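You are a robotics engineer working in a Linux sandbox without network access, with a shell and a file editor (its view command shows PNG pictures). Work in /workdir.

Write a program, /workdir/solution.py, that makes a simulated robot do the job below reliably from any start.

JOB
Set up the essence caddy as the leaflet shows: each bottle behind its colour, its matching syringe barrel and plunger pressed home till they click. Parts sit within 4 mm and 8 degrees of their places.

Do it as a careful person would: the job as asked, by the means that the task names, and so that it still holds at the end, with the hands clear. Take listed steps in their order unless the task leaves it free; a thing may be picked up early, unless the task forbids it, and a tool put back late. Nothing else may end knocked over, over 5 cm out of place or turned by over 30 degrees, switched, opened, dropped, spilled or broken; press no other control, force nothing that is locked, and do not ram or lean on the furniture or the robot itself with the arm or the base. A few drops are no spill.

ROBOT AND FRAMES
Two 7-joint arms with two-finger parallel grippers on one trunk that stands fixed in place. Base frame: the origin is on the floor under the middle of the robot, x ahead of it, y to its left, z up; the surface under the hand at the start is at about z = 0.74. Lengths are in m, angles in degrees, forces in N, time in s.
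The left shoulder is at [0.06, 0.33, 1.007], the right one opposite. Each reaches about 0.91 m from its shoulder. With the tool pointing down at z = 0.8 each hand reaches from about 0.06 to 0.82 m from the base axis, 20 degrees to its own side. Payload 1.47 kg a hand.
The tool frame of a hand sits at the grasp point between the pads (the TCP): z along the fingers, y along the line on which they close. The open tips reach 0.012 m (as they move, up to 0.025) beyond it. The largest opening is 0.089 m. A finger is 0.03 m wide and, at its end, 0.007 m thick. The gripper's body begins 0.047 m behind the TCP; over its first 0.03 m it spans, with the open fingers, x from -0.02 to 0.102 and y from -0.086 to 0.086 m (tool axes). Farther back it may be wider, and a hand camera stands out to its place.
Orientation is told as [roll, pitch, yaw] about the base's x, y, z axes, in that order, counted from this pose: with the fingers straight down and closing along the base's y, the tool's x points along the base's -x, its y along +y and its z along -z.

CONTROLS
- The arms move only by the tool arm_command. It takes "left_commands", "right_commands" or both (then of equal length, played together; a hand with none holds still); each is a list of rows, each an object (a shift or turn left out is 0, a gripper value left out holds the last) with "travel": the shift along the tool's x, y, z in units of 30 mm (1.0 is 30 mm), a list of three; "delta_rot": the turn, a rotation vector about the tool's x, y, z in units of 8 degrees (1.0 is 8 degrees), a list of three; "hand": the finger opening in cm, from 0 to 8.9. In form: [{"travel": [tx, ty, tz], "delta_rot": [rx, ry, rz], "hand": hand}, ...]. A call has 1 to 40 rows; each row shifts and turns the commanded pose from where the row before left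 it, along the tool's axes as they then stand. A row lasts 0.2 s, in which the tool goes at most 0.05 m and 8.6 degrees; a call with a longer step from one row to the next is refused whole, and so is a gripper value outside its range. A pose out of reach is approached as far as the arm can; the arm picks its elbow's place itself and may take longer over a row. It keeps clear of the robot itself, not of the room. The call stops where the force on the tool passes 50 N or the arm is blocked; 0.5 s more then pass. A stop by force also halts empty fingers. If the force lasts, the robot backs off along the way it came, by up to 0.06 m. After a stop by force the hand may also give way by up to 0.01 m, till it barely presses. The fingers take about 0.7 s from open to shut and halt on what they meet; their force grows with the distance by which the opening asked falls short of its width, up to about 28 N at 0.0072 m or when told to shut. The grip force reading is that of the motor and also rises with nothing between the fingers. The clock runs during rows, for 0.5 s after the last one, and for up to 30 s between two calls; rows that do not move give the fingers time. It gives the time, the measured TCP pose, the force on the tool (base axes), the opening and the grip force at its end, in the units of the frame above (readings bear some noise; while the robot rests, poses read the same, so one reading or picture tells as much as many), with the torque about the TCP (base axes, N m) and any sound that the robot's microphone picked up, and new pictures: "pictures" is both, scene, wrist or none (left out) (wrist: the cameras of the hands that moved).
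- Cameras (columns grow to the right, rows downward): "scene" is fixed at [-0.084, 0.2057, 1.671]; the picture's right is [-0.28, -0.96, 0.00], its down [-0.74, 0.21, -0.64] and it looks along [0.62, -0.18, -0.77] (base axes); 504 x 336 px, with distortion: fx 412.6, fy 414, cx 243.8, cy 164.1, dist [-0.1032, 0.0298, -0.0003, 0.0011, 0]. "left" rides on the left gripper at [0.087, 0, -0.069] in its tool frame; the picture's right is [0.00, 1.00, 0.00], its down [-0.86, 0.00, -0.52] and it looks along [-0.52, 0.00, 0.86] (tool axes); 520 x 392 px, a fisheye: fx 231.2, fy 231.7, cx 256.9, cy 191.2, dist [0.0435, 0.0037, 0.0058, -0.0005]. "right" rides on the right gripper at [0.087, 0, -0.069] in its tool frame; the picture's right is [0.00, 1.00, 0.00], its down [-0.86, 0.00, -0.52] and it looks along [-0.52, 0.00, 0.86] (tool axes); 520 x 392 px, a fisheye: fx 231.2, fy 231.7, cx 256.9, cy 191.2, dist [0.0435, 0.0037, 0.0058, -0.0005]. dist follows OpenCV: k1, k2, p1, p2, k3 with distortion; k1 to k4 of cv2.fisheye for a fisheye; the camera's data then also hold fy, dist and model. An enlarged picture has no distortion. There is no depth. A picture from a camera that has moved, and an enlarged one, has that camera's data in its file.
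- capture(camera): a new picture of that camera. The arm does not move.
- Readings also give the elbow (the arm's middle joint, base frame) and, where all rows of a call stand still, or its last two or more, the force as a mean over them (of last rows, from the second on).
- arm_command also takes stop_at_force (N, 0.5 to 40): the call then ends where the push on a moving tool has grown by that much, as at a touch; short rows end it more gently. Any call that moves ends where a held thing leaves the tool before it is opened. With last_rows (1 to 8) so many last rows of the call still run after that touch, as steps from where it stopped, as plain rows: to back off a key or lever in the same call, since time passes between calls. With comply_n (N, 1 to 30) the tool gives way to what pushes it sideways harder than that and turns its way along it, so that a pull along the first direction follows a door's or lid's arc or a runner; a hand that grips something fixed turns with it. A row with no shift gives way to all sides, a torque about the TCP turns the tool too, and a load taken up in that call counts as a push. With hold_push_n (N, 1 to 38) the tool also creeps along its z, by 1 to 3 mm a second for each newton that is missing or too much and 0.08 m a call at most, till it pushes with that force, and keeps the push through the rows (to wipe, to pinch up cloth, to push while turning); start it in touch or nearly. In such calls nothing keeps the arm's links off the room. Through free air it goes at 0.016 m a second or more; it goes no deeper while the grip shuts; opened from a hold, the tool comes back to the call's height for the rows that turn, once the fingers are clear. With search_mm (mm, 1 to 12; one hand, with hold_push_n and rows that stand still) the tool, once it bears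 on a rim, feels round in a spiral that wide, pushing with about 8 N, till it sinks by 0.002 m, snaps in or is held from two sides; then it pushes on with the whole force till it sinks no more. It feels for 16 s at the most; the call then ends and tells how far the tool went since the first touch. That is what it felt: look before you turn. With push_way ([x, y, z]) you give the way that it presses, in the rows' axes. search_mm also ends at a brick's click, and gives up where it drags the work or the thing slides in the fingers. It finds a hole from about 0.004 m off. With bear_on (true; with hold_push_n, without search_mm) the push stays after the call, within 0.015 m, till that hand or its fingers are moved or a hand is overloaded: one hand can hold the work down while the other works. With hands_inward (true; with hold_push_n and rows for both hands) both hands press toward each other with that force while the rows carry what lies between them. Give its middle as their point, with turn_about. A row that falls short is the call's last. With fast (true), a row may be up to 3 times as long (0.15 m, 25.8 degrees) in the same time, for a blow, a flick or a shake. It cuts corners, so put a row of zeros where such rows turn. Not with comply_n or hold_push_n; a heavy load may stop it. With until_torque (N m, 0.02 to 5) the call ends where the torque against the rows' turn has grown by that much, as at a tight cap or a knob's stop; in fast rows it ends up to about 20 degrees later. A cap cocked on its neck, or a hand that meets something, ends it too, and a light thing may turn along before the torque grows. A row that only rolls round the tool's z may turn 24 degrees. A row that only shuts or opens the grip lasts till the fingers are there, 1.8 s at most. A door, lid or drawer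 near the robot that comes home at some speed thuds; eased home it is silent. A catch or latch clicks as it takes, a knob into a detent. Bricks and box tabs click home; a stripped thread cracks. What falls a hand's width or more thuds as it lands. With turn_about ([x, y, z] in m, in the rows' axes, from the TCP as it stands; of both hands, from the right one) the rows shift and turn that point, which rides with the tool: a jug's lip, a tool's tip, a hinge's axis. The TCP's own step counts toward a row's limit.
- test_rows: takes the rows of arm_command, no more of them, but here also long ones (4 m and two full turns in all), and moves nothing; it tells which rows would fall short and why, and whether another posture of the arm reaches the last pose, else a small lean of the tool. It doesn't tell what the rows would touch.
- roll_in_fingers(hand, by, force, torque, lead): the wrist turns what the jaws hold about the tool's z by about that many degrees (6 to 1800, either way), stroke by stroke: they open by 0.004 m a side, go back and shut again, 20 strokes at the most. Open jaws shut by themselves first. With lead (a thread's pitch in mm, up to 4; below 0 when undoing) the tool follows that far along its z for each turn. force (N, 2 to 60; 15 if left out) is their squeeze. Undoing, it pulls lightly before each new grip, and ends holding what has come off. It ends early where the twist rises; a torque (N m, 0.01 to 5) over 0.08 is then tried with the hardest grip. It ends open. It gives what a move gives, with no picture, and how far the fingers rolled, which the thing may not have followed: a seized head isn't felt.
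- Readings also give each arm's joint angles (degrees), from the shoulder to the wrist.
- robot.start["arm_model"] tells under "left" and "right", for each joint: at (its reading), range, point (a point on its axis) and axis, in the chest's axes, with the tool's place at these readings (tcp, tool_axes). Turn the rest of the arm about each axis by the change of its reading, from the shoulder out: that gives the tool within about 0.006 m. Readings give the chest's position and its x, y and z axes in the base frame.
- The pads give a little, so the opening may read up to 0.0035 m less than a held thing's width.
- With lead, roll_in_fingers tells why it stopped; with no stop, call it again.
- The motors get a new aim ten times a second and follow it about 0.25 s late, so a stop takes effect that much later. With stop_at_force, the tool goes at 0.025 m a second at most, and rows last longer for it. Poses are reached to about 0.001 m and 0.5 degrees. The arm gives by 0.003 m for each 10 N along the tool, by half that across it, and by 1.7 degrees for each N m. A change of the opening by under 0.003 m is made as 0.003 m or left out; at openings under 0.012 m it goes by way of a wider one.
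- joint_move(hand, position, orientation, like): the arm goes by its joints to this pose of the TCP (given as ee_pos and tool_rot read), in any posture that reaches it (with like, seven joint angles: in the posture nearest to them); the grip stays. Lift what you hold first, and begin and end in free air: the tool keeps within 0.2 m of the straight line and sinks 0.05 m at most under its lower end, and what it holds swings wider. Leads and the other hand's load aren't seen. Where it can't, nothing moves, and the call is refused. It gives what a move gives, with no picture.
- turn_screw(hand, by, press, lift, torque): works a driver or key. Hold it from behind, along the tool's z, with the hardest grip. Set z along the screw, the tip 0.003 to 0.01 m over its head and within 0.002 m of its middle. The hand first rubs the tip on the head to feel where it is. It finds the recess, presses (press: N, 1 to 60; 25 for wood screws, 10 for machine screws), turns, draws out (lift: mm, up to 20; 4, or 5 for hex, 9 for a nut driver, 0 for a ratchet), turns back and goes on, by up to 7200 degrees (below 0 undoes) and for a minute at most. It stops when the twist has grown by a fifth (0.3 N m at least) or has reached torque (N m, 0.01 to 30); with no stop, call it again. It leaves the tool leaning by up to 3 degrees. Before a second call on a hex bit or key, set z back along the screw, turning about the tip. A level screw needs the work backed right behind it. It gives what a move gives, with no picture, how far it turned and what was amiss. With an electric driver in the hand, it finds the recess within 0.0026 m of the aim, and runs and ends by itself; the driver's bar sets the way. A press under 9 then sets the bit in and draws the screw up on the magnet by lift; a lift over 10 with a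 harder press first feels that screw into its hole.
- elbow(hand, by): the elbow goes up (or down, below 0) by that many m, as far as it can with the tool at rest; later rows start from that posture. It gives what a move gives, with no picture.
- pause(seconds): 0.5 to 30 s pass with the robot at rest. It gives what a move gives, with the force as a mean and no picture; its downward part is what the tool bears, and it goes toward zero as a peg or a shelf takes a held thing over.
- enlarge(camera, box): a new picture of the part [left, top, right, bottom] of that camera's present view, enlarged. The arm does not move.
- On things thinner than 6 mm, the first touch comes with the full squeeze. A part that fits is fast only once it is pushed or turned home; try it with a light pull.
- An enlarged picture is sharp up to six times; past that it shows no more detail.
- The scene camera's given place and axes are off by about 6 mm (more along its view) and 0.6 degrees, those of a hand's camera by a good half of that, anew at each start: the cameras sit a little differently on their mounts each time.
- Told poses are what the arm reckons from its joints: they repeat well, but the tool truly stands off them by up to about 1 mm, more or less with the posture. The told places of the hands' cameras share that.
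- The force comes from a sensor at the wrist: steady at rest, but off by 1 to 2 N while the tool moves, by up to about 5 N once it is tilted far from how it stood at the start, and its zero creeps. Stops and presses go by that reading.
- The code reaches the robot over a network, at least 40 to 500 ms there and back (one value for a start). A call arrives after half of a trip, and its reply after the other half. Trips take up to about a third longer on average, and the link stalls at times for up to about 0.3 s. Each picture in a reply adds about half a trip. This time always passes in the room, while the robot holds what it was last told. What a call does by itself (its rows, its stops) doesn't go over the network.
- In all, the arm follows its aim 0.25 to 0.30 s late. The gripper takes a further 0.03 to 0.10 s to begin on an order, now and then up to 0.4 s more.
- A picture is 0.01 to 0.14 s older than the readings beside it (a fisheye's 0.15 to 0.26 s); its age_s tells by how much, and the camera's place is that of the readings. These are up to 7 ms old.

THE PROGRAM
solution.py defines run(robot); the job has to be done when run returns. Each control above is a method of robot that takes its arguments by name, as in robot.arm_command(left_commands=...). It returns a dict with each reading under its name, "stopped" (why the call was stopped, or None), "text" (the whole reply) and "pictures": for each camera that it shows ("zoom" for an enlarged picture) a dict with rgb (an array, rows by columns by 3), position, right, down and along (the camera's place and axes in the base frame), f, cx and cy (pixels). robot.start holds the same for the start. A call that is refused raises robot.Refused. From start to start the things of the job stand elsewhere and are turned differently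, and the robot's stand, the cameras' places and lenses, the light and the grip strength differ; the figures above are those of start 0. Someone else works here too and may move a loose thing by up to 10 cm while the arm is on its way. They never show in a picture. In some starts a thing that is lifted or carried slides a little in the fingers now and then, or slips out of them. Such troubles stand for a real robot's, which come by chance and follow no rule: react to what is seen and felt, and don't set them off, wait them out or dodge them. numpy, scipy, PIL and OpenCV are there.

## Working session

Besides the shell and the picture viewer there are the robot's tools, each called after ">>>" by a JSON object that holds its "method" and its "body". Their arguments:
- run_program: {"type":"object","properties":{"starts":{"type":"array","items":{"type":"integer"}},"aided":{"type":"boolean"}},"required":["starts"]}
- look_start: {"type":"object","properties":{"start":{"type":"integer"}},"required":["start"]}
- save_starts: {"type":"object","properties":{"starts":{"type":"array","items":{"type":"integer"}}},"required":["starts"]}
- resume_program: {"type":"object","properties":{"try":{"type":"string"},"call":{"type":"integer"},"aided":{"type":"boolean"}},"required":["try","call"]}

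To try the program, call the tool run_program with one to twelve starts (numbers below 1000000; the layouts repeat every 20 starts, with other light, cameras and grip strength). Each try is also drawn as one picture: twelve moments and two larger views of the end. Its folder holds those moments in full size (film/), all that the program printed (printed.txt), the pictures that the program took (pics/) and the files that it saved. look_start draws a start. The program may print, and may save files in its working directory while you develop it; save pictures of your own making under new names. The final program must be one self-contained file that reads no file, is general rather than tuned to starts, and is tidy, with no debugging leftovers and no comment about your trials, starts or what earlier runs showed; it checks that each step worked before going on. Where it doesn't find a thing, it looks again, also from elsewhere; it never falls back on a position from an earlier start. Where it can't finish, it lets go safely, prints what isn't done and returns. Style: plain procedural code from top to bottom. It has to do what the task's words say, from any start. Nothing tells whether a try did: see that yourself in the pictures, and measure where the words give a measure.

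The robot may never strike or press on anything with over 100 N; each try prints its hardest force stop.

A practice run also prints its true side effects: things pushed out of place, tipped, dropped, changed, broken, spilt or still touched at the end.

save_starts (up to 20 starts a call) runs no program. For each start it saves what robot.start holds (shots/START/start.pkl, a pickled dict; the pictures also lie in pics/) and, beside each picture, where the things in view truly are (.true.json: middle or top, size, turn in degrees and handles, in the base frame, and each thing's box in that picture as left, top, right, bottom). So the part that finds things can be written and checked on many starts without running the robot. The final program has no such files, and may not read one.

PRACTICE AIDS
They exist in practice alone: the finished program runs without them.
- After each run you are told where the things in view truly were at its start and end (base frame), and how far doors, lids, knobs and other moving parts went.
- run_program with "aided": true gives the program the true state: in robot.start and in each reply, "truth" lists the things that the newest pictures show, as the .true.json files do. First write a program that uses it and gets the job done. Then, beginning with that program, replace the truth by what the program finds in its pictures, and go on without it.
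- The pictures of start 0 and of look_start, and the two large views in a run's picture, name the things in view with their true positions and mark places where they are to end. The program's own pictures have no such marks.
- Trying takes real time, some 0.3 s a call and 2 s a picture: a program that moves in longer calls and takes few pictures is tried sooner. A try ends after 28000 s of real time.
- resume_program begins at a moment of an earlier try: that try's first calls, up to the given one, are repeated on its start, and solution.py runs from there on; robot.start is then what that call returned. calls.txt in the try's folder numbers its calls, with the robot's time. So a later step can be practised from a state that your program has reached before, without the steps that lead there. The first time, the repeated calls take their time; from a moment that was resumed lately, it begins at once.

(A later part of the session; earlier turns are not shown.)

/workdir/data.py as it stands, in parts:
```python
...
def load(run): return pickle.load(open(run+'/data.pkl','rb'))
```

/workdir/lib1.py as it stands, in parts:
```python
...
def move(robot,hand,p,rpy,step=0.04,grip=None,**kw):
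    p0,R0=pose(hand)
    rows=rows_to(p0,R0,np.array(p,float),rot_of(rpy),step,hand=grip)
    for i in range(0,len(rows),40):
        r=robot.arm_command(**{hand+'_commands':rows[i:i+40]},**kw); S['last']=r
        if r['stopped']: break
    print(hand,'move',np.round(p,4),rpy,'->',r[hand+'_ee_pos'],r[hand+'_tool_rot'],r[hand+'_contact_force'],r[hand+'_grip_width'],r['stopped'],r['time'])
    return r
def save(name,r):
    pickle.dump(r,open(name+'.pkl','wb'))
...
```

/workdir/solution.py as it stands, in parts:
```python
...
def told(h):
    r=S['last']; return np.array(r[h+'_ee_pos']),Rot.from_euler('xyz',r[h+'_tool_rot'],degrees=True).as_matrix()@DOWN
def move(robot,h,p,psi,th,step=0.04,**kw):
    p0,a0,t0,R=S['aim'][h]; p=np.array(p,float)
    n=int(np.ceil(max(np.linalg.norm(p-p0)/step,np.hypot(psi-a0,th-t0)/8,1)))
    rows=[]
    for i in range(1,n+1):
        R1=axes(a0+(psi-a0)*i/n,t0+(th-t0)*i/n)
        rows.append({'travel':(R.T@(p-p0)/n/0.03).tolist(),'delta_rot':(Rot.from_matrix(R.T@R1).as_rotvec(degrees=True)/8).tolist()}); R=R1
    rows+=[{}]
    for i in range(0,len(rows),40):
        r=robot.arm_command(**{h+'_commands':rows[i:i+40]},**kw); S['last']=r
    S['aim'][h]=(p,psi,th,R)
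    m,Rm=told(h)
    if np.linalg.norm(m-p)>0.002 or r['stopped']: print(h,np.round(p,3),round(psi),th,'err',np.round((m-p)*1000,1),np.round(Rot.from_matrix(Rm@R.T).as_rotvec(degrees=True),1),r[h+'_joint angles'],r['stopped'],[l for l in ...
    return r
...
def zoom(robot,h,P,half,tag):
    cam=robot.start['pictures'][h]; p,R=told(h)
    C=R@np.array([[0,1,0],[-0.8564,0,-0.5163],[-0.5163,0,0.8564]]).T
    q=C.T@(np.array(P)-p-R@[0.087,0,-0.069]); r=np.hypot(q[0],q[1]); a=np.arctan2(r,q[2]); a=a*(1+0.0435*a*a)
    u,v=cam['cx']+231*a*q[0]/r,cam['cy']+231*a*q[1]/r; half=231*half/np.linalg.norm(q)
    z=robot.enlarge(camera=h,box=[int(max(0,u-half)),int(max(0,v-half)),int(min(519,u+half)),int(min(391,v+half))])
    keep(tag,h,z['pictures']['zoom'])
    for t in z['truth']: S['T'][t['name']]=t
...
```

```bash
cd /workdir && cat > src.py <<'EOF'
"""Sets up the essence caddy: bottles into their wells, then the barrels, then the plungers."""
import cv2
import numpy as np
from scipy.optimize import least_squares
from scipy.spatial.transform import Rotation

# ---- The kit (m). A part is (kind, colour); where it stands is told by the middle of its top.
UP = np.array([0.0, 0.0, 1.0])
TABLE = 0.74
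COLOURS = ("orange", "blue", "red")
CADDY_TOP = TABLE + 0.030
CADDY_HALF = (0.1135, 0.0445)
LABEL_HALF = (0.0277, 0.0092)
LABEL_Y, WELL_Y, WELL_RADIUS = -0.030, 0.011, 0.0226
SLOT_X = {"red": -0.072, "blue": 0.0, "orange": 0.072}
BODY_RADIUS = 0.0225
TOP_RADIUS = {"bottle": {"red": 0.013, "blue": 0.013, "orange": 0.013},
              "barrel": {"red": 0.0118, "blue": 0.0133, "orange": 0.0155},
              "plunger": {"red": 0.009, "blue": 0.0105, "orange": 0.013}}
LENGTH = {"bottle": {"red": 0.088, "blue": 0.088, "orange": 0.088},
          "barrel": {"red": 0.072, "blue": 0.088, "orange": 0.100},
          "plunger": {"red": 0.078, "blue": 0.094, "orange": 0.106}}
BORE = {"red": 0.006, "blue": 0.0075, "orange": 0.0095}
STORED_FOOT = {"bottle": TABLE, "barrel": TABLE + 0.006, "plunger": TABLE + 0.006}
HOME_FOOT = {"bottle": TABLE + 0.008, "barrel": TABLE + 0.086, "plunger": TABLE + 0.099}

# ---- The robot. A hand's angles are (heading, lean, tilt) in degrees; at 0, 0, 0 the fingers
# point down with the camera on the far side, and a tilt swings the fingers away from the robot.
SIDE = {"left": 1, "right": -1}
HAND_FOR = {"bottle": "left", "barrel": "right", "plunger": "right"}
CAMERA_AT = np.array([0.087, 0.0, -0.0695])
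CAMERA_AXES = np.array([[0, 1, 0], [-0.8564, 0, -0.5163], [-0.5163, 0, 0.8564]]).T
FINGER_TIP = 0.025
GRIP_DEPTH = {"bottle": 0.010, "barrel": 0.003, "plunger": 0.004}
HIGH = 1.10

known = {}


def ramp(x, low, high):
    return np.clip((x - low) / (high - low), 0, 1)


def unit(v):
    return v / (np.linalg.norm(v, axis=-1, keepdims=True) + 1e-12)


def turn(yaw):
    return Rotation.from_euler("z", yaw).as_matrix()


def size(part):
    kind, colour = part
    return TOP_RADIUS[kind][colour], LENGTH[kind][colour]


# ---------------------------------------------------------------- moving

def tool_axes(angles):
    heading, lean, tilt = angles
    return Rotation.from_euler("ZXY", [heading, lean, -tilt], degrees=True).as_matrix() * [1, -1, -1]


def tool_pose(hand):
    reply = known["reply"]
    axes = Rotation.from_euler("xyz", reply[hand + "_tool_rot"], degrees=True).as_matrix() * [-1, 1, -1]
    return np.array(reply[hand + "_ee_pos"]), axes


def angles_of(axes, heading_near):
    heading, lean, tilt = Rotation.from_matrix(axes * [1, -1, -1]).as_euler("ZXY", degrees=True)
    return np.array([heading_near + (heading - heading_near + 180) % 360 - 180, lean, -tilt])


def hand_angles(hand):
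    known["heading"][hand] = (angles := angles_of(tool_pose(hand)[1], known["heading"][hand]))[0]
    return angles


def play(robot, hand, rows, **options):
    """Plays rows on one arm; tells whether all of them ran."""
    for first in range(0, len(rows), 40):
        reply = known["reply"] = robot.arm_command(**{hand + "_commands": rows[first:first + 40]}, **options)
        known["clicked"] |= "snap" in str(reply.get("heard"))
        if reply["stopped"]:
            return False
    return True


def go(robot, hand, place, angles, within=0.0005):
    """Moves through free air in a straight line and corrects what is left; tells whether it got there."""
    for _ in range(3):
        here, axes = tool_pose(hand)
        start = hand_angles(hand)
        way, swing = place - here, np.array(angles) - start
        if np.linalg.norm(way) < within and np.abs(swing).max() < 0.4:
            return True
        count = int(max(np.linalg.norm(way) / 0.035, np.abs(swing).sum() / 7, 1)) + 1
        rows = []
        for i in range(1, count + 1):
            after = tool_axes(start + swing * i / count)
            rows.append({"travel": (axes.T @ way / count / 0.03).tolist(),
                         "delta_rot": (Rotation.from_matrix(axes.T @ after).as_rotvec(degrees=True) / 8).tolist()})
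            axes = after
        done = play(robot, hand, rows + [{}])
        known["heading"][hand] = angles[0] if done else start[0] + swing[0] / 2
        if not done:
            return False
    return np.linalg.norm(place - tool_pose(hand)[0]) < 0.003


def slide(robot, hand, legs, touch=None):
    """Shifts the hand by (way, step) legs from where it was last sent; tells whether it went all the way."""
    axes = tool_pose(hand)[1]
    rows = []
    for way, step in legs:
        count = int(np.linalg.norm(way) / step) + 1
        rows += [{"travel": (axes.T @ way / count / 0.03).tolist()}] * count
    return play(robot, hand, rows + [{}], **({"stop_at_force": touch} if touch else {}))


def set_fingers(robot, hand, opening):
    play(robot, hand, [{"hand": 100 * opening}, {}])
    return known["reply"][hand + "_grip_width"]


def safe_level(start, end, hang):
    """The height at which the hand, with so much hanging under it, clears all that stands along the way."""
    way = (end - start)[:2]
    level = TABLE + 0.115
    for top in known["tops"].values():
        along = np.clip((top - start)[:2] @ way / (way @ way + 1e-9), 0, 1)
        if np.linalg.norm((top - start)[:2] - along * way) < 0.11:
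            level = max(level, top[2])
    return level + hang + 0.015


def travel(robot, hand, place, angles, hang=0.03):
    """Up, across and down."""
    here = tool_pose(hand)[0]
    level = safe_level(here, place, hang)
    if here[2] < level - 0.005 and not go(robot, hand, np.r_[here[:2], level], hand_angles(hand), 0.01):
        return False
    if place[2] < level - 0.005 and not go(robot, hand, np.r_[place[:2], level], angles, 0.01):
        return False
    return go(robot, hand, place, angles)


def park(robot, hand):
    travel(robot, hand, np.array([0.40, 0.38 * SIDE[hand], HIGH]), (0, 0, 10))


# ---------------------------------------------------------------- choosing how to hold the hand

def shoulder(hand):
    return np.array([0.06, 0.33 * SIDE[hand], 1.007])


def bearing(hand, place):
    way = place[:2] - shoulder(hand)[:2]
    return np.degrees(np.arctan2(way[1], way[0]))


def reach_slack(hand, place, axes):
    """How far the wrist stays from being stretched out or folded up."""
    flange = place - 0.247 * axes[:, 2] - shoulder(hand)
    wrist = flange - 0.076 * unit(flange - (flange @ axes[:, 2]) * axes[:, 2])
    return min(0.645 - np.linalg.norm(wrist), np.linalg.norm(wrist) - 0.18, np.linalg.norm(wrist[:2]) - 0.14)


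def hand_outline(opening):
    """Points on the outside of the fingers, knuckles, camera and body, in the tool frame."""
    fingers = [(x, side * (opening / 2 + out), z) for x in (-0.015, 0, 0.015) for side in (-1, 1)
               for out, z in ((0.007, 0.025), (0.014, 0.008), (0.026, -0.02), (0.036, -0.035), (0.045, -0.05))]
    camera = [(x, y, -0.047) for x in (-0.02, 0.02, 0.06, 0.102) for y in (-0.035, 0, 0.035)]
    body = [(-0.045, y, z) for y in (-0.03, 0, 0.03) for z in (-0.08, -0.11, -0.14)]
    return np.array(fingers + camera + body)


def clearance(place, axes, opening, ignored):
    points = place + hand_outline(opening) @ axes.T
    gap = points[:, 2].min() - TABLE
    for part, top in known["tops"].items():
        if part not in ignored:
            radius = BODY_RADIUS if part[0] == "bottle" else size(part)[0]
            aside = np.linalg.norm(points[:, :2] - top[:2], axis=1) - radius
            gap = min(gap, np.maximum(aside, points[:, 2] - top[2]).min())
    return gap


def under_camera(top, axes, height):
    """Where the hand stands, at that height, when its camera is right above a place."""
    back = max((axes @ CAMERA_AT) @ (out := unit(axes[:, 0] * [1, 1, 0])), 0.04)
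    return np.r_[(top - back * out)[:2], height]


def best_heading(hand, top, tilt, high, opening, ignored):
    """The cheapest heading for working at a place with that tilt: (cost, heading)."""
    options = []
    for off in range(-130, 131, 10):
        heading = bearing(hand, top) + off
        axes = tool_axes((heading, 0, tilt))
        slack = min(reach_slack(hand, place, axes)
                    for place in (top, np.r_[top[:2], high], under_camera(top, axes, high)))
        gap = clearance(top - 0.005 * axes[:, 2], axes, opening, ignored)
        cost = (off / 60) ** 2 + (max(0.04 - slack, 0) / 0.015) ** 2 + (max(0.018 - gap, 0) / 0.005) ** 2
        options.append((cost + 100 * (slack < 0) + 100 * (gap < 0.002), heading))
    return min(options)


def choose_hold(part, top, goal):
    """Hand angles for taking a part and for putting it in; they share a tilt, so that it stays upright."""
    hand, (radius, length) = HAND_FOR[part[0]], size(part)
    slot = [other for other in known["tops"] if other[1] == part[1] and known["placed"].get(other)] + [part]
    high = safe_level(top, goal, length + 0.005)
    options = []
    for tilt in range(5, 61, 5):
        take = best_heading(hand, top, tilt, high, 2 * radius + 0.014, [part])
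        put = best_heading(hand, goal, tilt, max(high, goal[2] + 0.07), 2 * radius + 0.014, slot)
        options.append((take[0] + put[0] + ((tilt - 15) / 10) ** 2, (take[1], 0, tilt), (put[1], 0, tilt)))
    note("plan", part, "cost %.1f" % min(options)[0], np.round(min(options)[1:]).tolist())  # DEV
    return min(options)[1:]


# ---------------------------------------------------------------- pictures

def colour_maps(rgb, white):
    """For each pixel: how red, blue, orange and colourless it is (0 to 1), and its log brightness."""
    rgb = cv2.GaussianBlur(rgb.astype(np.float32), (0, 0), 0.7) * (white.mean() / white).astype(np.float32)
    log = np.log(rgb + 5)
    u, v = log[..., 0] - log[..., 1], log[..., 2] - log[..., 1]
    return {"red": ramp(u - np.abs(v - 0.04), 0.2, 0.6),
            "blue": ramp(np.minimum(-u, v), 0.08, 0.32),
            "orange": ramp(0.57 * u - 0.82 * v - np.abs(0.82 * u + 0.57 * v), 0.42, 0.70),
            "plain": 1 - ramp(np.hypot(u, v), 0.10, 0.24),
            "light": np.log(rgb.min(axis=2) + 10)}


def seat_camera(view, mount):
    """Places the view's camera from its tool pose and the mount's error (shift, turn)."""
    place, axes = view["tool"]
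    view["at"] = place + axes @ (CAMERA_AT + mount[:3])
    view["axes"] = axes @ CAMERA_AXES @ Rotation.from_rotvec(mount[3:]).as_matrix()


def make_view(hand, picture):
    view = {"tool": tool_pose(hand), "fisheye": picture.get("dist"), "middle": (picture["cx"], picture["cy"]),
            "focal": (picture["f"], picture.get("fy", picture["f"])),
            "maps": colour_maps(picture["rgb"], known["white"][hand])}
    seat_camera(view, known["mount"][hand])
    keep(view, hand, picture)  # DEV
    return view


def project(view, points):
    q = (points - view["at"]) @ view["axes"]
    if view["fisheye"] is None:
        scale = 1 / np.maximum(q[..., 2], 1e-6)
    else:
        off = np.maximum(np.hypot(q[..., 0], q[..., 1]), 1e-9)
        angle = np.minimum(np.arctan2(off, q[..., 2]), 1.5)
        scale = angle * (1 + sum(k * angle ** (2 * i + 2) for i, k in enumerate(view["fisheye"]))) / off
    return q[..., :2] * scale[..., None] * view["focal"] + view["middle"]


def look(robot, hand):
    return make_view(hand, robot.capture(camera=hand)["pictures"][hand])


def look_closely(robot, hand, points, margin):
    """An enlarged picture of some points and so much round them."""
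    lens = known["lens"][hand]
    lens["tool"] = tool_pose(hand)
    seat_camera(lens, known["mount"][hand])
    pixels = project(lens, np.array(points))
    rim = lens["focal"][0] * margin / np.linalg.norm(np.array(points) - lens["at"], axis=1, keepdims=True)
    low, high = (pixels - rim).min(axis=0), (pixels + rim).max(axis=0)
    rows, columns = lens["maps"]["light"].shape
    half = np.clip((high - low).max() / 2, 30, rows / 2 - 1)
    middle = np.clip((low + high) / 2, half, np.array([columns, rows]) - 1 - half)
    box = [int(v) for v in (*(middle - half), *(middle + half))]
    return make_view(hand, robot.enlarge(camera=hand, box=box)["pictures"]["zoom"])


def sample(view, name, points):
    """A map's values at rows of points in the room; nan outside the picture."""
    pixels = np.clip(project(view, points), -1e4, 1e4).astype(np.float32)
    return cv2.remap(view["maps"][name], pixels[..., 0], pixels[..., 1], cv2.INTER_LINEAR, borderValue=np.nan)


# ---------------------------------------------------------------- spotting things

def plane_grid(middle, half, step):
    xs, ys = (np.arange(-h, h + step / 2, step) for h in half)
    return np.stack(np.meshgrid(xs, ys, [0.0], indexing="ij"), axis=-1)[:, :, 0] + middle


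def flatten(view, name, grid):
    return np.nan_to_num(sample(view, name, grid))


def ring_mean(image, inner, outer, step):
    cells = int(outer / step) + 1
    radius = np.hypot(*np.mgrid[-cells:cells + 1, -cells:cells + 1]) * step
    kernel = ((radius >= inner) & (radius <= outer)).astype(np.float32)
    return cv2.filter2D(image, -1, kernel / kernel.sum())


def top_score(view, part, grid, step):
    """How much each place of a level grid looks like the top of that part."""
    (kind, colour), radius = part, size(part)[0]
    if kind == "bottle":
        light = flatten(view, "light", grid)
        hole = ramp(ring_mean(light, 0.007, 0.011, step) - ring_mean(light, 0, 0.003, step), 0, 1.0)
        return np.sqrt(hole) * ring_mean(flatten(view, "plain", grid) * ramp(light, 4.0, 4.5), 0.007, 0.013, step) ** 2
    tint = flatten(view, colour, grid)
    alone = 1 - ring_mean(tint, radius + 0.002, radius + 0.005, step)
    if kind == "barrel":
        hollow = 1 - ring_mean(tint, 0, BORE[colour] - 0.002, step)
        return ring_mean(tint, BORE[colour] + 0.001, radius - 0.001, step) ** 2 * alone * hollow
    return ring_mean(tint, 0, radius - 0.001, step) ** 2 * ring_mean(tint, 0, 0.004, step) * alone ** 2


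def band_score(view, colour, grid, step):
    """How much of that colour shows where a bottle's band would be, and not on printed paper."""
    toward = unit((view["at"] - grid) * [1, 1, 0])
    across = np.cross(UP, toward)
    band = np.mean([flatten(view, colour, grid - 0.05 * UP + BODY_RADIUS * (np.cos(a) * toward + np.sin(a) * across))
                    for a in (-0.8, -0.3, 0.3, 0.8)], axis=0)
    return band * (1 - ramp(ring_mean(flatten(view, "plain", grid), 0.026, 0.040, step), 0.4, 0.9))


def agree(scores):
    """What one view alone shows counts a little, what a second confirms counts in full."""
    ranked = np.sort([cv2.dilate(s.astype(np.float32), np.ones((3, 3))) for s in scores], axis=0).clip(0)
    return np.sqrt(ranked[-1] * (0.15 * ranked[-1] + 0.85 * ranked[-2])) + 0.05 * np.mean(scores, axis=0)


def spot_part(views, part, middle, half):
    """The likeliest places of a standing part, best first."""
    step = 0.002
    grid = plane_grid([*middle[:2], STORED_FOOT[part[0]] + size(part)[1]], half, step)
    score = agree([top_score(view, part, grid, step) for view in views])
    if part[0] == "bottle":
        score = np.sqrt(score * agree([band_score(view, part[1], grid, step) for view in views]))
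    places = []
    while len(places) < 3 and score.max() > 0.15:
        places.append(grid[np.unravel_index(score.argmax(), score.shape)])
        note("spot", part, "%.2f" % score.max(), versus(part, places[-1]))  # DEV
        score[np.linalg.norm(grid - places[-1], axis=-1) < 0.025] = 0
    return places


def spot_caddy(views, middle, half):
    """The caddy's likeliest (x, y, yaw), by its labels and wells, or None."""
    step = 0.004
    grid = plane_grid([*middle[:2], CADDY_TOP], half, step)
    best, caddy = 0.03, None
    for view in views:
        flat = {name: cv2.blur(flatten(view, name, grid), (3, 3)) for name in view["maps"]}
        for yaw in np.radians(np.arange(0, 360, 4)):
            def at(name, x, y):
                return np.roll(flat[name], -np.round(turn(yaw)[:2, :2] @ [x, y] / step).astype(int), axis=(0, 1))
            marble = (at("light", -0.036, WELL_Y) + at("light", 0.036, WELL_Y)) / 2
            score = at("plain", -0.036, WELL_Y) + at("plain", 0.036, WELL_Y)
            for colour, x in SLOT_X.items():
                score = score * (0.1 + sum(at(colour, x + dx, LABEL_Y) for dx in (-0.02, 0, 0.02)) / 3)
                if not known["placed"].get(("bottle", colour)):
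                    score = score * (0.3 + 0.7 * ramp(marble - at("light", x, WELL_Y), 0.3, 1.1))
            if score.max() > best:
                best, caddy = score.max(), np.r_[grid[np.unravel_index(score.argmax(), score.shape)][:2], yaw]
    note("spot caddy %.2f" % best, caddy)  # DEV
    return caddy


# ---------------------------------------------------------------- measuring things

def find_edges(view, name, sign, points, normals, reach):
    """Rays (camera axes) to where a map falls most steeply near the points, and which are clear edges."""
    steps = np.linspace(-reach, reach, 41)
    profile = sign * sample(view, name, points[:, None] + steps[:, None] * normals[:, None])
    drop = np.nan_to_num(profile[:, :-4] - profile[:, 4:])
    peak = drop.max(axis=1)
    near = np.abs(np.arange(drop.shape[1]) - drop.argmax(axis=1)[:, None]) <= 4
    weight = np.maximum(drop - peak[:, None] / 2, 0) * near + 1e-9
    offset = weight @ steps[2:-2] / weight.sum(axis=1)
    return (points + offset[:, None] * normals - view["at"]) @ view["axes"], peak > 0.12


def meet_plane(view, rays, point, normal):
    rays = rays @ view["axes"].T
    return view["at"] + rays * (((point - view["at"]) @ normal) / (rays @ normal))[:, None]


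def circle(count):
    angles = np.arange(count) * 2 * np.pi / count
    return np.c_[np.cos(angles), np.sin(angles), np.zeros(count)]


def caddy_edges():
    """The edges on the caddy's top, in its own frame: (map, sign, points, normals)."""
    def rectangle(middle, half, counts):
        pairs = [(np.roll([side * half[axis], t * half[1 - axis]], axis) + middle, np.roll([side, 0], axis))
                 for axis in (0, 1) for side in (-1, 1) for t in np.linspace(-0.85, 0.85, counts[1 - axis])]
        return np.pad(np.array(pairs), ((0, 0), (0, 0), (0, 1))).transpose(1, 0, 2)
    edges = [("light", 1, *rectangle((0, 0), CADDY_HALF, (24, 12)))]
    for colour, x in SLOT_X.items():
        edges.append((colour, 1, *rectangle((x, LABEL_Y), LABEL_HALF, (10, 4))))
        if not known["placed"].get(("bottle", colour)):
            edges.append(("light", -1, [x, WELL_Y, 0] + WELL_RADIUS * circle(24), circle(24)))
    return edges


def fit_caddy(views, caddy, mount, mount_doubt):
    """Fits the caddy's (x, y, yaw) and the camera's mount to the edges; also tells the share that fits."""
    values = np.r_[caddy, mount]
    edges = caddy_edges()
    for reach in (0.008, 0.004, 0.002):
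        seen = []
        for view in views:
            seat_camera(view, values[3:])
            for name, sign, points, normals in edges:
                axes = turn(values[2])
                rays, clear = find_edges(view, name, sign, [*values[:2], CADDY_TOP] + points @ axes.T, normals @ axes.T, reach)
                seen.append((view, rays[clear], points[clear], normals[clear]))

        def misfit(v):
            middle, axes = np.r_[v[:2], CADDY_TOP], turn(v[2])
            for view in views:
                seat_camera(view, v[3:])
            gaps = [(((meet_plane(view, rays, middle, UP) - middle) @ axes - points) * normals).sum(axis=1)
                    for view, rays, points, normals in seen]
            return np.concatenate(gaps) / 0.0003

        def softened(v):
            gaps = misfit(v)
            return np.r_[np.sign(gaps) * np.sqrt(np.log1p(gaps ** 2)), (v[3:] - mount) / mount_doubt / [1, 1, 1, 2, 2, 2]]

        values = least_squares(softened, values, x_scale=1e-3, max_nfev=40).x
    share = (np.abs(misfit(values)) < 2.5).sum() / (len(views) * sum(len(edge[2]) for edge in edges))
    note("caddy", len(views), "share %.2f" % share, versus_caddy(values), np.round(values[3:] * 1000, 1))  # DEV
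    return values[:3], values[3:], share


def part_rings(part, whole):
    """A part's round edges: (map, sign, radius, depth on the camera's side, depth on the far side)."""
    (kind, colour), (radius, length) = part, size(part)
    if kind == "bottle":
        if whole:
            return [("light", 1, radius, None, 0.001), (colour, -1, BODY_RADIUS, 0.038, None),
                    (colour, 1, BODY_RADIUS, 0.063, None)]
        return [("light", -1, 0.0032, 0.004, 0.004)]
    rings = [(colour, 1, radius, 0.002, 0.0)]
    if kind == "barrel":
        rings.append((colour, -1, BORE[colour], 0.0, 0.002))
        return rings + [(colour, 1, BORE[colour] + 0.002, 0.020, None)] * whole
    return rings + [("light", -1, BORE[colour] - 0.0005, length, None)] * whole


def fit_part(view, part, top, axis, whole, reaches=(0.002, 0.001)):
    """Fits a part's top to its round edges, with `whole` its axis too; also tells the share that fits."""
    frame = Rotation.align_vectors([axis], [UP])[0].as_matrix()
    doubt = np.array([0.05, 0.05, 0.005, 0.1, 0.1] if whole else [0.05, 0.05, 1e-5, 1e-5, 1e-5])

    def pose(v):
        return top + v[:3], frame @ Rotation.from_rotvec([v[3], v[4], 0]).as_matrix()

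    values = np.zeros(5)
    for reach in reaches:
        middle, axes = pose(values)
        outward = circle(72) @ axes.T
        seen, expected = [], 0
        for name, sign, radius, near_depth, far_depth in part_rings(part, whole):
            facing = outward @ (view["at"] - middle) - radius
            for depth, chosen in ((near_depth, facing > 0), (far_depth, facing <= 0)):
                if depth is None:
                    continue
                points = middle - depth * axes[:, 2] + radius * outward
                if depth > 0.01:
                    crossing = meet_plane(view, (points - view["at"]) @ view["axes"], middle, axes[:, 2])
                    chosen = chosen & (np.linalg.norm(crossing - middle, axis=1) > size(part)[0] + 0.001)
                rays, clear = find_edges(view, name, sign, points, outward, reach)
                seen.append((rays[chosen & clear], depth, radius))
                expected += chosen.sum()

        def misfit(v):
            middle, axes = pose(v)
            centres = [middle - depth * axes[:, 2] for _, depth, _ in seen]
            return np.concatenate([np.linalg.norm(meet_plane(view, rays, centre, axes[:, 2]) - centre, axis=1) - radius
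                                   for (rays, _, radius), centre in zip(seen, centres)]) / 0.00025

        def softened(v):
            gaps = misfit(v)
            return np.r_[np.sign(gaps) * np.sqrt(np.log1p(gaps ** 2)), v / doubt]

        values = least_squares(softened, values, x_scale=1e-3, max_nfev=40).x
    middle, axes = pose(values)
    return middle, axes[:, 2], (np.abs(misfit(values)) < 2).sum() / max(expected, 1)


def measure_top(robot, hand, part, guess, slack=0.015):
    """The top of an upright part within `slack` of a guess, from a close look; None if it isn't there."""
    radius, step = size(part)[0], 0.0005
    view = look_closely(robot, hand, [guess], slack + radius + 0.006)
    grid = plane_grid(guess, [slack + radius + 0.005] * 2, step)
    score = top_score(view, part, grid, step) * (np.linalg.norm(grid - guess, axis=-1) < slack)
    top, _, share = fit_part(view, part, grid[np.unravel_index(score.argmax(), score.shape)], UP, False)
    note("top", part, "score %.2f share %.2f" % (score.max(), share), versus(part, top))  # DEV
    tag(view, "top", part, top)  # DEV
    return top if score.max() > 0.3 and share > 0.5 else None


def measure_held(robot, hand, part, grip):
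    """Looks at the part in the fingers; gives its top and its axis in the tool frame."""
    place, axes = tool_pose(hand)
    top, axis = place + axes @ grip[0], axes @ grip[1]
    view = look_closely(robot, hand, [top, top - size(part)[1] * axis], 0.025)
    found, leaning, share = fit_part(view, part, top, axis, True, (0.004, 0.002, 0.001))
    note("held", part, "share %.2f" % share, "shift", np.round(axes.T @ (found - top) * 1000, 1), "tilt", np.round(np.degrees(leaning[:2]), 1), versus(part, found, leaning))  # DEV
    tag(view, "held", part, top)  # DEV
    return grip


# ---------------------------------------------------------------- finding things

def survey(robot, hand):
    """Pictures of the table on that hand's side, far and near."""
    views = []
    for x, y, tilt in ((0.46, 0.34, 30), (0.48, 0.12, 25), (0.40, 0.14, 5), (0.40, 0.30, 5)):
        go(robot, hand, np.array([x, y * SIDE[hand], HIGH]), (0, 0, tilt), 0.01)
        views.append(look(robot, hand))
    return views


def view_from_above(robot, hand, place, height, off=0, hang=0.03):
    """Brings the camera above a place, with the hand turned by about `off` from the arm's line."""
    options = []
    for tilt in range(0, 51, 5):
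        for swing in range(-120, 121, 10):
            angles = (bearing(hand, place) + swing, 0, tilt)
            spot = under_camera(place, tool_axes(angles), height)
            slack = reach_slack(hand, spot, tool_axes(angles))
            cost = ((swing - off) / 30) ** 2 + ((tilt - 15) / 15) ** 2 + (max(0.04 - slack, 0) / 0.012) ** 2
            options.append((cost, angles, tuple(spot)))
    _, angles, spot = min(options)
    return travel(robot, hand, np.array(spot), angles, hang)


def caddy_point(x, y, z):
    caddy = known["caddy"]
    return turn(caddy[2]) @ [x, y, z] + [*caddy[:2], 0]


def look_at_caddy(robot, hand):
    corners = [caddy_point(x * CADDY_HALF[0], y * CADDY_HALF[1], CADDY_TOP) for x in (-1, 1) for y in (-1, 1)]
    return look_closely(robot, hand, corners, 0.015)


def calibrate(robot, hand):
    """Finds how the hand's camera sits on its mount, from three views of the caddy."""
    views = []
    for x, off in ((-0.05, 55), (0.0, 0), (0.05, -55)):
        view_from_above(robot, hand, caddy_point(x, 0, CADDY_TOP), 0.94, off)
        views.append(look_at_caddy(robot, hand))
    caddy, mount, share = fit_caddy(views, known["caddy"], np.zeros(6), 0.001)
    if share > 0.6:
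        known["caddy"], known["mount"][hand] = caddy, mount
    return share > 0.6


def home_top(part):
    return caddy_point(SLOT_X[part[1]], WELL_Y, HOME_FOOT[part[0]] + size(part)[1])


# ---------------------------------------------------------------- handling

def take(robot, part):
    """Picks a standing part up; gives its grip and the angles for putting it in, or None."""
    hand, (radius, length) = HAND_FOR[part[0]], size(part)
    top = known["tops"][part]
    angles, put_angles = choose_hold(part, top, home_top(part))
    axes = tool_axes(angles)
    travel(robot, hand, under_camera(top, axes, safe_level(top, top, 0.03)), angles)
    top = measure_top(robot, hand, part, top)
    if top is None:
        return None
    known["tops"][part] = top
    set_fingers(robot, hand, 2 * radius + 0.014)
    place = top - GRIP_DEPTH[part[0]] * axes[:, 2]
    go(robot, hand, np.r_[place[:2], tool_pose(hand)[0][2]], angles, 0.002)
    go(robot, hand, place + 0.034 * UP, angles)
    if not slide(robot, hand, [(-0.034 * UP, 0.003)], touch=5):
        return None
    go(robot, hand, place, angles)
    width = set_fingers(robot, hand, 0)
    note("grip", part, width)  # DEV
    here, axes = tool_pose(hand)
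    grip = axes.T @ (top - here), axes.T @ UP
    measure_held(robot, hand, part, grip)  # DEV
    del known["tops"][part]
    slide(robot, hand, [(0.045 * UP, 0.008)])
    return grip, put_angles


def press(robot, hand, most):
    """Pushes straight down, steering against the arm's give, till it clicks; then takes the load off."""
    start = tool_pose(hand)[0]
    idle = known["reply"][hand + "_contact_force"][2]
    sent = np.zeros(3)
    known["clicked"] = False
    while not known["clicked"] and known["reply"][hand + "_contact_force"][2] - idle < most and sent[2] > -0.035:
        step = np.r_[(start - tool_pose(hand)[0])[:2], -0.002]
        slide(robot, hand, [(step, 0.0015)])
        sent += step
        note("  press", np.round((tool_pose(hand)[0] - start) * 1000, 1), np.round(sent * 1000, 1), known["reply"][hand + "_contact_force"], known["reply"].get("heard"))  # DEV
    sunk = (tool_pose(hand)[0] - start)[2]
    slide(robot, hand, [(sunk * UP - sent, 0.002)])
    return known["clicked"]


def put_in(robot, part, grip, angles):
    kind, colour = part
    hand, (radius, length) = HAND_FOR[kind], size(part)
    axes = tool_axes(angles)
    goal = home_top(part)
    below = {"bottle": None, "barrel": ("bottle", colour), "plunger": ("barrel", colour)}[kind]
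    mouth = CADDY_TOP if below is None else home_top(below)[2]
    level = max(mouth + length + 0.03, safe_level(goal, goal, length + 0.005))
    travel(robot, hand, under_camera(goal, axes, level), angles, length + 0.005)
    if below is None:
        caddy, _, share = fit_caddy([look_at_caddy(robot, hand)], known["caddy"], known["mount"][hand], 1e-6)
        known["caddy"] = caddy
        target = np.r_[home_top(part)[:2], mouth]
    else:
        target = measure_top(robot, hand, below, home_top(below), 0.012)
    over = target + (length + 0.015) * UP - axes @ grip[0]
    go(robot, hand, np.r_[over[:2], level], angles, 0.002)
    go(robot, hand, over, angles)
    grip = measure_held(robot, hand, part, grip)
    rest = mouth - HOME_FOOT[kind]
    through = slide(robot, hand, [(-0.011 * UP, 0.004), (-0.009 * UP, 0.001)], touch=4)
    note("  mouth", through, "foot %.4f" % ((tool_pose(hand)[0] + axes @ grip[0])[2] - length), known["reply"][hand + "_contact_force"])  # DEV
    if kind == "bottle":
        slide(robot, hand, [(-(rest - 0.008) * UP, 0.003), (-0.008 * UP, 0.001)], touch=3)
    elif kind == "barrel":
        note("  clicked", press(robot, hand, 26))  # DEV
    else:
        slide(robot, hand, [(-(rest - 0.005 - 0.010) * UP, 0.004)], touch=4)
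    note("  foot %.4f" % ((tool_pose(hand)[0] + axes @ grip[0])[2] - length), known["reply"][hand + "_contact_force"])  # DEV
    set_fingers(robot, hand, 2 * radius + 0.014)
    slide(robot, hand, [(0.04 * UP, 0.01)])
    known["tops"][part], known["placed"][part] = goal, True
    if kind == "plunger":
        set_fingers(robot, hand, 0)
        place = np.r_[target[:2], goal[2] + 0.012] - axes @ [-0.013, 0, FINGER_TIP]
        go(robot, hand, np.r_[place[:2], max(place[2], tool_pose(hand)[0][2])], angles, 0.002)
        go(robot, hand, place, angles)
        slide(robot, hand, [(-0.008 * UP, 0.002)], touch=4)
        note("  clicked", press(robot, hand, 26))  # DEV
        slide(robot, hand, [(0.03 * UP, 0.01)])
        set_fingers(robot, hand, 0.05)
    return True


def run(robot):
    robot = watch(robot)  # DEV
    start = robot.start
    known.update(reply=start, heading={}, white={}, mount={}, lens={}, tops={}, placed={}, clicked=False)
    for hand in SIDE:
        picture = start["pictures"][hand]
        known["white"][hand] = np.median(picture["rgb"][365:385, 200:320], axis=(0, 1)) * [1.03, 1, 0.98] + 1
        known["mount"][hand] = np.zeros(6)
        known["lens"][hand] = make_view(hand, picture)
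        known["heading"][hand] = 180 * SIDE[hand] * np.sign(start[hand + "_joint angles"][6])
        here = tool_pose(hand)[0]
        go(robot, hand, np.array([min(here[0], 0.45), here[1], HIGH]), hand_angles(hand), 0.01)
    for hand in SIDE:
        park(robot, hand)
    for hand, kinds in (("right", ("barrel", "plunger")), ("left", ("bottle",))):
        views = survey(robot, hand)
        known["caddy"] = spot_caddy(views, (0.5, 0.05), (0.4, 0.45))
        calibrate(robot, hand)
        for view in views:
            seat_camera(view, known["mount"][hand])
        for kind in kinds:
            for colour in COLOURS:
                known["tops"][kind, colour] = spot_part(views, (kind, colour), (0.55, 0.2 * SIDE[hand]), (0.42, 0.42))[0]
        if hand == "right":
            park(robot, hand)
    for kind in ("bottle", "barrel", "plunger"):
        for colour in COLOURS:
            held = take(robot, (kind, colour))
            if held is None:
                print("not taken", kind, colour)
                return
            put_in(robot, (kind, colour), *held)
        if kind != "barrel":
            park(robot, HAND_FOR[kind])
EOF
cat > devtail.py <<'EOF'


# ---------------------------------------------------------------- development only
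import pickle, time, traceback
np.set_printoptions(precision=4, suppress=True, linewidth=200)
DEV = {"truth": {}, "views": [], "log": [], "t": 0, "calls": 0, "elbow": 9, "force": 0}
TRUE_NAME = {"bottle": "essence bottle", "barrel": "syringe barrel", "plunger": "syringe plunger"}
def note(*a):
    DEV["log"].append("%5.1f #%d " % (DEV["t"], DEV["calls"]) + " ".join(str(x) for x in a))
def versus(part, top, axis=UP):
    t = DEV["truth"].get(part[1] + " " + TRUE_NAME[part[0]])
    if t is None: return str(np.round(top, 4))
    return "ERR %s true tilt %s" % (np.round((top - axis * size(part)[1] / 2 - t["centre"]) * 1000, 1), t["tilt"])
def versus_caddy(v):
    t = DEV["truth"].get("marble essence caddy")
    if t is None: return str(v[:3])
    return "ERR %s %.1f" % (np.round((v[:2] - t["centre"][:2]) * 1000, 1), (np.degrees(v[2]) - t["yaw"] + 180) % 360 - 180)
def keep(view, hand, picture):
    view["dev"] = dict(hand=hand, pic={k: v for k, v in picture.items() if k != "rgb"}, png=cv2.imencode(".png", picture["rgb"])[1], tool=view["tool"], mount=known["mount"][hand].copy(), white=known["white"][hand].copy(), truth=dict(DEV["truth"]), call=DEV["calls"], tags=[])
    DEV["views"].append(view["dev"])
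def tag(view, *a):
    view["dev"]["tags"].append(a)
class Watch:
    def __init__(s, robot):
        s.robot = robot; s.start = robot.start; s.Refused = robot.Refused; s.see(robot.start)
    def see(s, r):
        for t in r.get("truth") or []:
            old = DEV["truth"].get(t["name"])
            if old and "centre" in t and "syringe p" not in t["name"] and "barrel" not in t["name"] and abs(old["centre"][2] - t["centre"][2]) < 0.002 and np.linalg.norm(np.subtract(old["centre"], t["centre"])) > 0.015 and t["foot_top_z"][0] < 0.745:
                note("TRUTH MOVED", t["name"], old["centre"], t["centre"])
            DEV["truth"][t["name"]] = t
    def __getattr__(s, name):
        def call(**k):
            r = getattr(s.robot, name)(**k)
            DEV["calls"] += 1; DEV["t"] = r.get("time", DEV["t"]); s.see(r)
            for h in SIDE:
                if h + "_elbow" in r: DEV["elbow"] = min(DEV["elbow"], r[h + "_elbow"][2])
            if r.get("stopped") or r.get("heard"): note("    !", r.get("stopped"), r.get("heard"))
            return r
        return call
def watch(robot): return Watch(robot)
real_go = go
def go(robot, hand, place, angles, within=0.0005):
    ok = real_go(robot, hand, place, angles, within)
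    if not ok: note("GO FAILED", hand, np.round(place, 3), np.round(angles), "off", np.round((tool_pose(hand)[0] - place) * 1000, 1), np.round(hand_angles(hand)), known["reply"][hand + "_joint angles"])
    return ok
real_run = run
def run(robot):
    t0 = time.time()
    try:
        real_run(robot)
    except Exception:
        note(traceback.format_exc()); print(traceback.format_exc()[-600:])
    note("END calls", DEV["calls"], "pictures", len(DEV["views"]), "lowest elbow", DEV["elbow"], "real %.0f" % (time.time() - t0))
    open("log.txt", "w").write("\n".join(DEV["log"]) + "\n")
    pickle.dump(DEV["views"], open("views.pkl", "wb"))
EOF
cat > build.sh <<'EOF'
#!/bin/bash
# build.sh dev|final
cd /workdir
if [ "$1" = final ]; then grep -v '# DEV$' src.py > solution.py; else cat src.py devtail.py > solution.py; fi
python3 -c "import ast;ast.parse(open('solution.py').read())" && wc -l solution.py
EOF
chmod +x build.sh; ./build.sh dev
```

```text
754 solution.py
```

>>> {"method": "run_program", "body": {"starts": [29], "aided": true}}

```text
start 29: the program ran to its end; ended at 126 s after 80 calls; force stops 0; side effects: none; picture: runs/012_start29/film.png
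truly, at the start (base frame, m): marble essence caddy middle [0.437, 0.039, 0.755], turned -87.0 degrees; red essence bottle middle [0.366, 0.264, 0.784], turned 175.0 degrees; blue essence bottle middle [0.437, 0.205, 0.784], turned -162.0 degrees; orange essence bottle middle [0.433, 0.328, 0.784], turned -89.0 degrees; red syringe barrel middle [0.385, -0.175, 0.782], turned -88.0 degrees; red syringe plunger middle [0.437, -0.173, 0.785], turned -88.0 degrees; blue syringe barrel middle [0.387, -0.221, 0.79], turned -88.0 degrees; blue syringe plunger middle [0.436, -0.127, 0.793], turned -88.0 degrees; orange syringe barrel middle [0.384, -0.129, 0.796], turned -88.0 degrees; orange syringe plunger middle [0.439, -0.219, 0.799], turned -88.0 degrees; syringe block middle [0.411, -0.174, 0.76], turned -88.0 degrees; essence caddy leaflet middle [0.661, 0.06, 0.873], turned -90.0 degrees; light switch rocker middle [0.785, 0.1, 1.193], turned to 7.0 degrees (shut -7.0, open 7.0)
truly, at the end (base frame, m): marble essence caddy middle [0.437, 0.039, 0.755], turned -87.0 degrees; red essence bottle middle [0.366, 0.264, 0.784], turned 175.0 degrees; blue essence bottle middle [0.437, 0.205, 0.784], turned -162.0 degrees; orange essence bottle middle [0.453, -0.033, 0.792], turned -112.0 degrees; red syringe barrel middle [0.385, -0.175, 0.782], turned -88.0 degrees; red syringe plunger middle [0.437, -0.173, 0.785], turned -88.0 degrees; blue syringe barrel middle [0.387, -0.221, 0.79], turned -88.0 degrees; blue syringe plunger middle [0.436, -0.127, 0.793], turned -88.0 degrees; orange syringe barrel middle [0.384, -0.129, 0.796], turned -88.0 degrees; orange syringe plunger middle [0.439, -0.219, 0.799], turned -88.0 degrees; essence caddy leaflet middle [0.661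, 0.06, 0.873], turned -90.0 degrees; syringe block middle [0.411, -0.174, 0.76], turned -88.0 degrees; light switch rocker middle [0.785, 0.1, 1.193], turned to 7.0 degrees (shut -7.0, open 7.0)
truly, parts that move: light switch rocker turns from -7 (shut) to 7 (open) degrees: 7 at the start, 7 to 7 on the way, 7 at the end
not taken bottle blue
```

```bash
cd /workdir && cat runs/012_start29/log.txt; cat > sv.py <<'EOF'
# sv.py run [cols scale] idx... : montage of kept views
import sys,pickle,cv2,numpy as np
from PIL import Image,ImageDraw
V=pickle.load(open('runs/'+sys.argv[1]+'/views.pkl','rb'))
if len(sys.argv)==2:
    for i,v in enumerate(V): print(i,'#%d'%v['call'],v['hand'],v['pic'].get('model','zoom'),[t[:2] for t in v['tags']])
    sys.exit()
cols,sc=int(sys.argv[2]),float(sys.argv[3]); idx=[]
for a in sys.argv[4:]:
    if '-' in a: p,q=a.split('-'); idx+=range(int(p),min(int(q)+1,len(V)))
    elif a.isdigit(): idx.append(int(a))
    elif a[0]=='#': idx+=[i for i,v in enumerate(V) if v['call']==int(a[1:])]
    else: idx+=[i for i,v in enumerate(V) if any(t[0]==a for t in v['tags'])]
w=int(520*sc); M=Image.new('RGB',(w*cols,w*-(-len(idx)//cols)))
for k,i in enumerate(idx):
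    im=Image.fromarray(cv2.imdecode(V[i]['png'],1)); im=im.resize((int(im.width*sc),int(im.height*sc)),Image.LANCZOS)
    M.paste(im,(k%cols*w,k//cols*w)); ImageDraw.Draw(M).text((k%cols*w+3,k//cols*w+3),'%d #%d'%(i,V[i]['call']),fill=(255,255,0))
M.save('a.png')
EOF
python3 sv.py 012_start29 5 0.6 2-30
```

```text
 28.2 #16 spot caddy 0.63 [0.444  0.044  4.7473]
 45.2 #27 caddy 3 share 0.96 ERR [-1.3 -0.4] 0.9 [-6.6  1.6  1.7 -4.5  4.4  4.3]
 45.2 #27 spot ('barrel', 'orange') 0.46 ERR [ 0. -1. -0.] true tilt 0
 45.2 #27 spot ('barrel', 'blue') 0.78 ERR [ 1. -1. -0.] true tilt 0
 45.2 #27 spot ('barrel', 'red') 0.83 ERR [ 1. -1. -0.] true tilt 0
 45.2 #27 spot ('barrel', 'red') 0.18 ERR [-17. 395.  -0.] true tilt 0
 45.2 #27 spot ('barrel', 'red') 0.18 ERR [203. 135.  -0.] true tilt 0
 45.2 #27 spot ('plunger', 'orange') 0.67 ERR [ 1. -1. -0.] true tilt 0
 45.2 #27 spot ('plunger', 'orange') 0.35 ERR [ -7. 413.  -0.] true tilt 0
 45.2 #27 spot ('plunger', 'orange') 0.28 ERR [  3. 439.  -0.] true tilt 0
 45.2 #27 spot ('plunger', 'blue') 0.97 ERR [ 0. -1. -0.] true tilt 0
 45.2 #27 spot ('plunger', 'blue') 0.45 ERR [ 14. 265.  -0.] true tilt 0
 45.2 #27 spot ('plunger', 'blue') 0.30 ERR [ 16. 239.  -0.] true tilt 0
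 45.2 #27 spot ('plunger', 'red') 0.96 ERR [ 1. -1. -0.] true tilt 0
 45.2 #27 spot ('plunger', 'red') 0.33 ERR [147. 249.  -0.] true tilt 0
 45.2 #27 spot ('plunger', 'red') 0.30 ERR [-43. 381.  -0.] true tilt 0
 60.2 #38 spot caddy 0.46 [0.44   0.036  4.7473]
 74.3 #48 caddy 3 share 0.93 ERR [-0.3  0.1] 0.5 [-1.3 -2.5  0.4  1.3  1.5 -0.3]
 74.3 #48 spot ('bottle', 'orange') 0.97 ERR [-1.  2. -0.] true tilt 0
 74.3 #48 spot ('bottle', 'orange') 0.26 ERR [  -9. -358.   -0.] true tilt 0
 74.3 #48 spot ('bottle', 'orange') 0.24 ERR [ -89. -494.   -0.] true tilt 0
 74.3 #48 spot ('bottle', 'blue') 0.44 ERR [ 183. -151.   -0.] true tilt 0
 74.3 #48 spot ('bottle', 'blue') 0.33 ERR [-1.  1. -0.] true tilt 0
 74.3 #48 spot ('bottle', 'blue') 0.31 ERR [ -27. -397.   -0.] true tilt 0
 74.3 #48 spot ('bottle', 'red') 0.81 ERR [ 0.  2. -0.] true tilt 0
 74.3 #48 spot ('bottle', 'red') 0.47 ERR [ 256. -174.   -0.] true tilt 0
 74.3 #48 spot ('bottle', 'red') 0.30 ERR [ 236. -192.   -0.] true tilt 0
 74.3 #48 plan ('bottle', 'orange') cost 0.1 [[-20.0, 0.0, 15.0], [-43.0, 0.0, 15.0]]
 82.7 #52 top ('bottle', 'orange') score 1.00 share 1.00 ERR [-0.5  0.6 -0. ] true tilt 0
 98.0 #61 grip ('bottle', 'orange') 0.0268
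 98.0 #62 held ('bottle', 'orange') share 0.90 shift [-1.4  0.5 -0. ] tilt [-1.4  0.4] ERR [-0.9  0.3 -0.3] true tilt 0
107.2 #68 caddy 1 share 0.81 ERR [-0.3 -0.1] 0.5 [-1.3 -2.5  0.4  1.3  1.5 -0.3]
111.4 #72 held ('bottle', 'orange') share 0.67 shift [ 0.3  0.3 -1.1] tilt [ 0.3 -0.1] ERR [-0.2  0.8  1. ] true tilt 0
115.2 #73   mouth True foot 0.7642 [0.4, -0.2, -1.3]
118.0 #74     ! stopped in row 11 (left hand): the force on the tool changed by as much as was asked; the commanded pose now lies on the row's line, as far along as the tool got None
118.0 #74   foot 0.7483 [0.2, -0.3, -0.3]
121.2 #76 plan ('bottle', 'blue') cost 0.0 [[-26.0, 0.0, 15.0], [-47.0, 0.0, 15.0]]
125.7 #80 top ('bottle', 'blue') score 0.94 share 0.21 ERR [ 185.9 -146.6    0. ] true tilt 0
125.7 #80 END calls 80 pictures 21 lowest elbow 1.231 real 97
```

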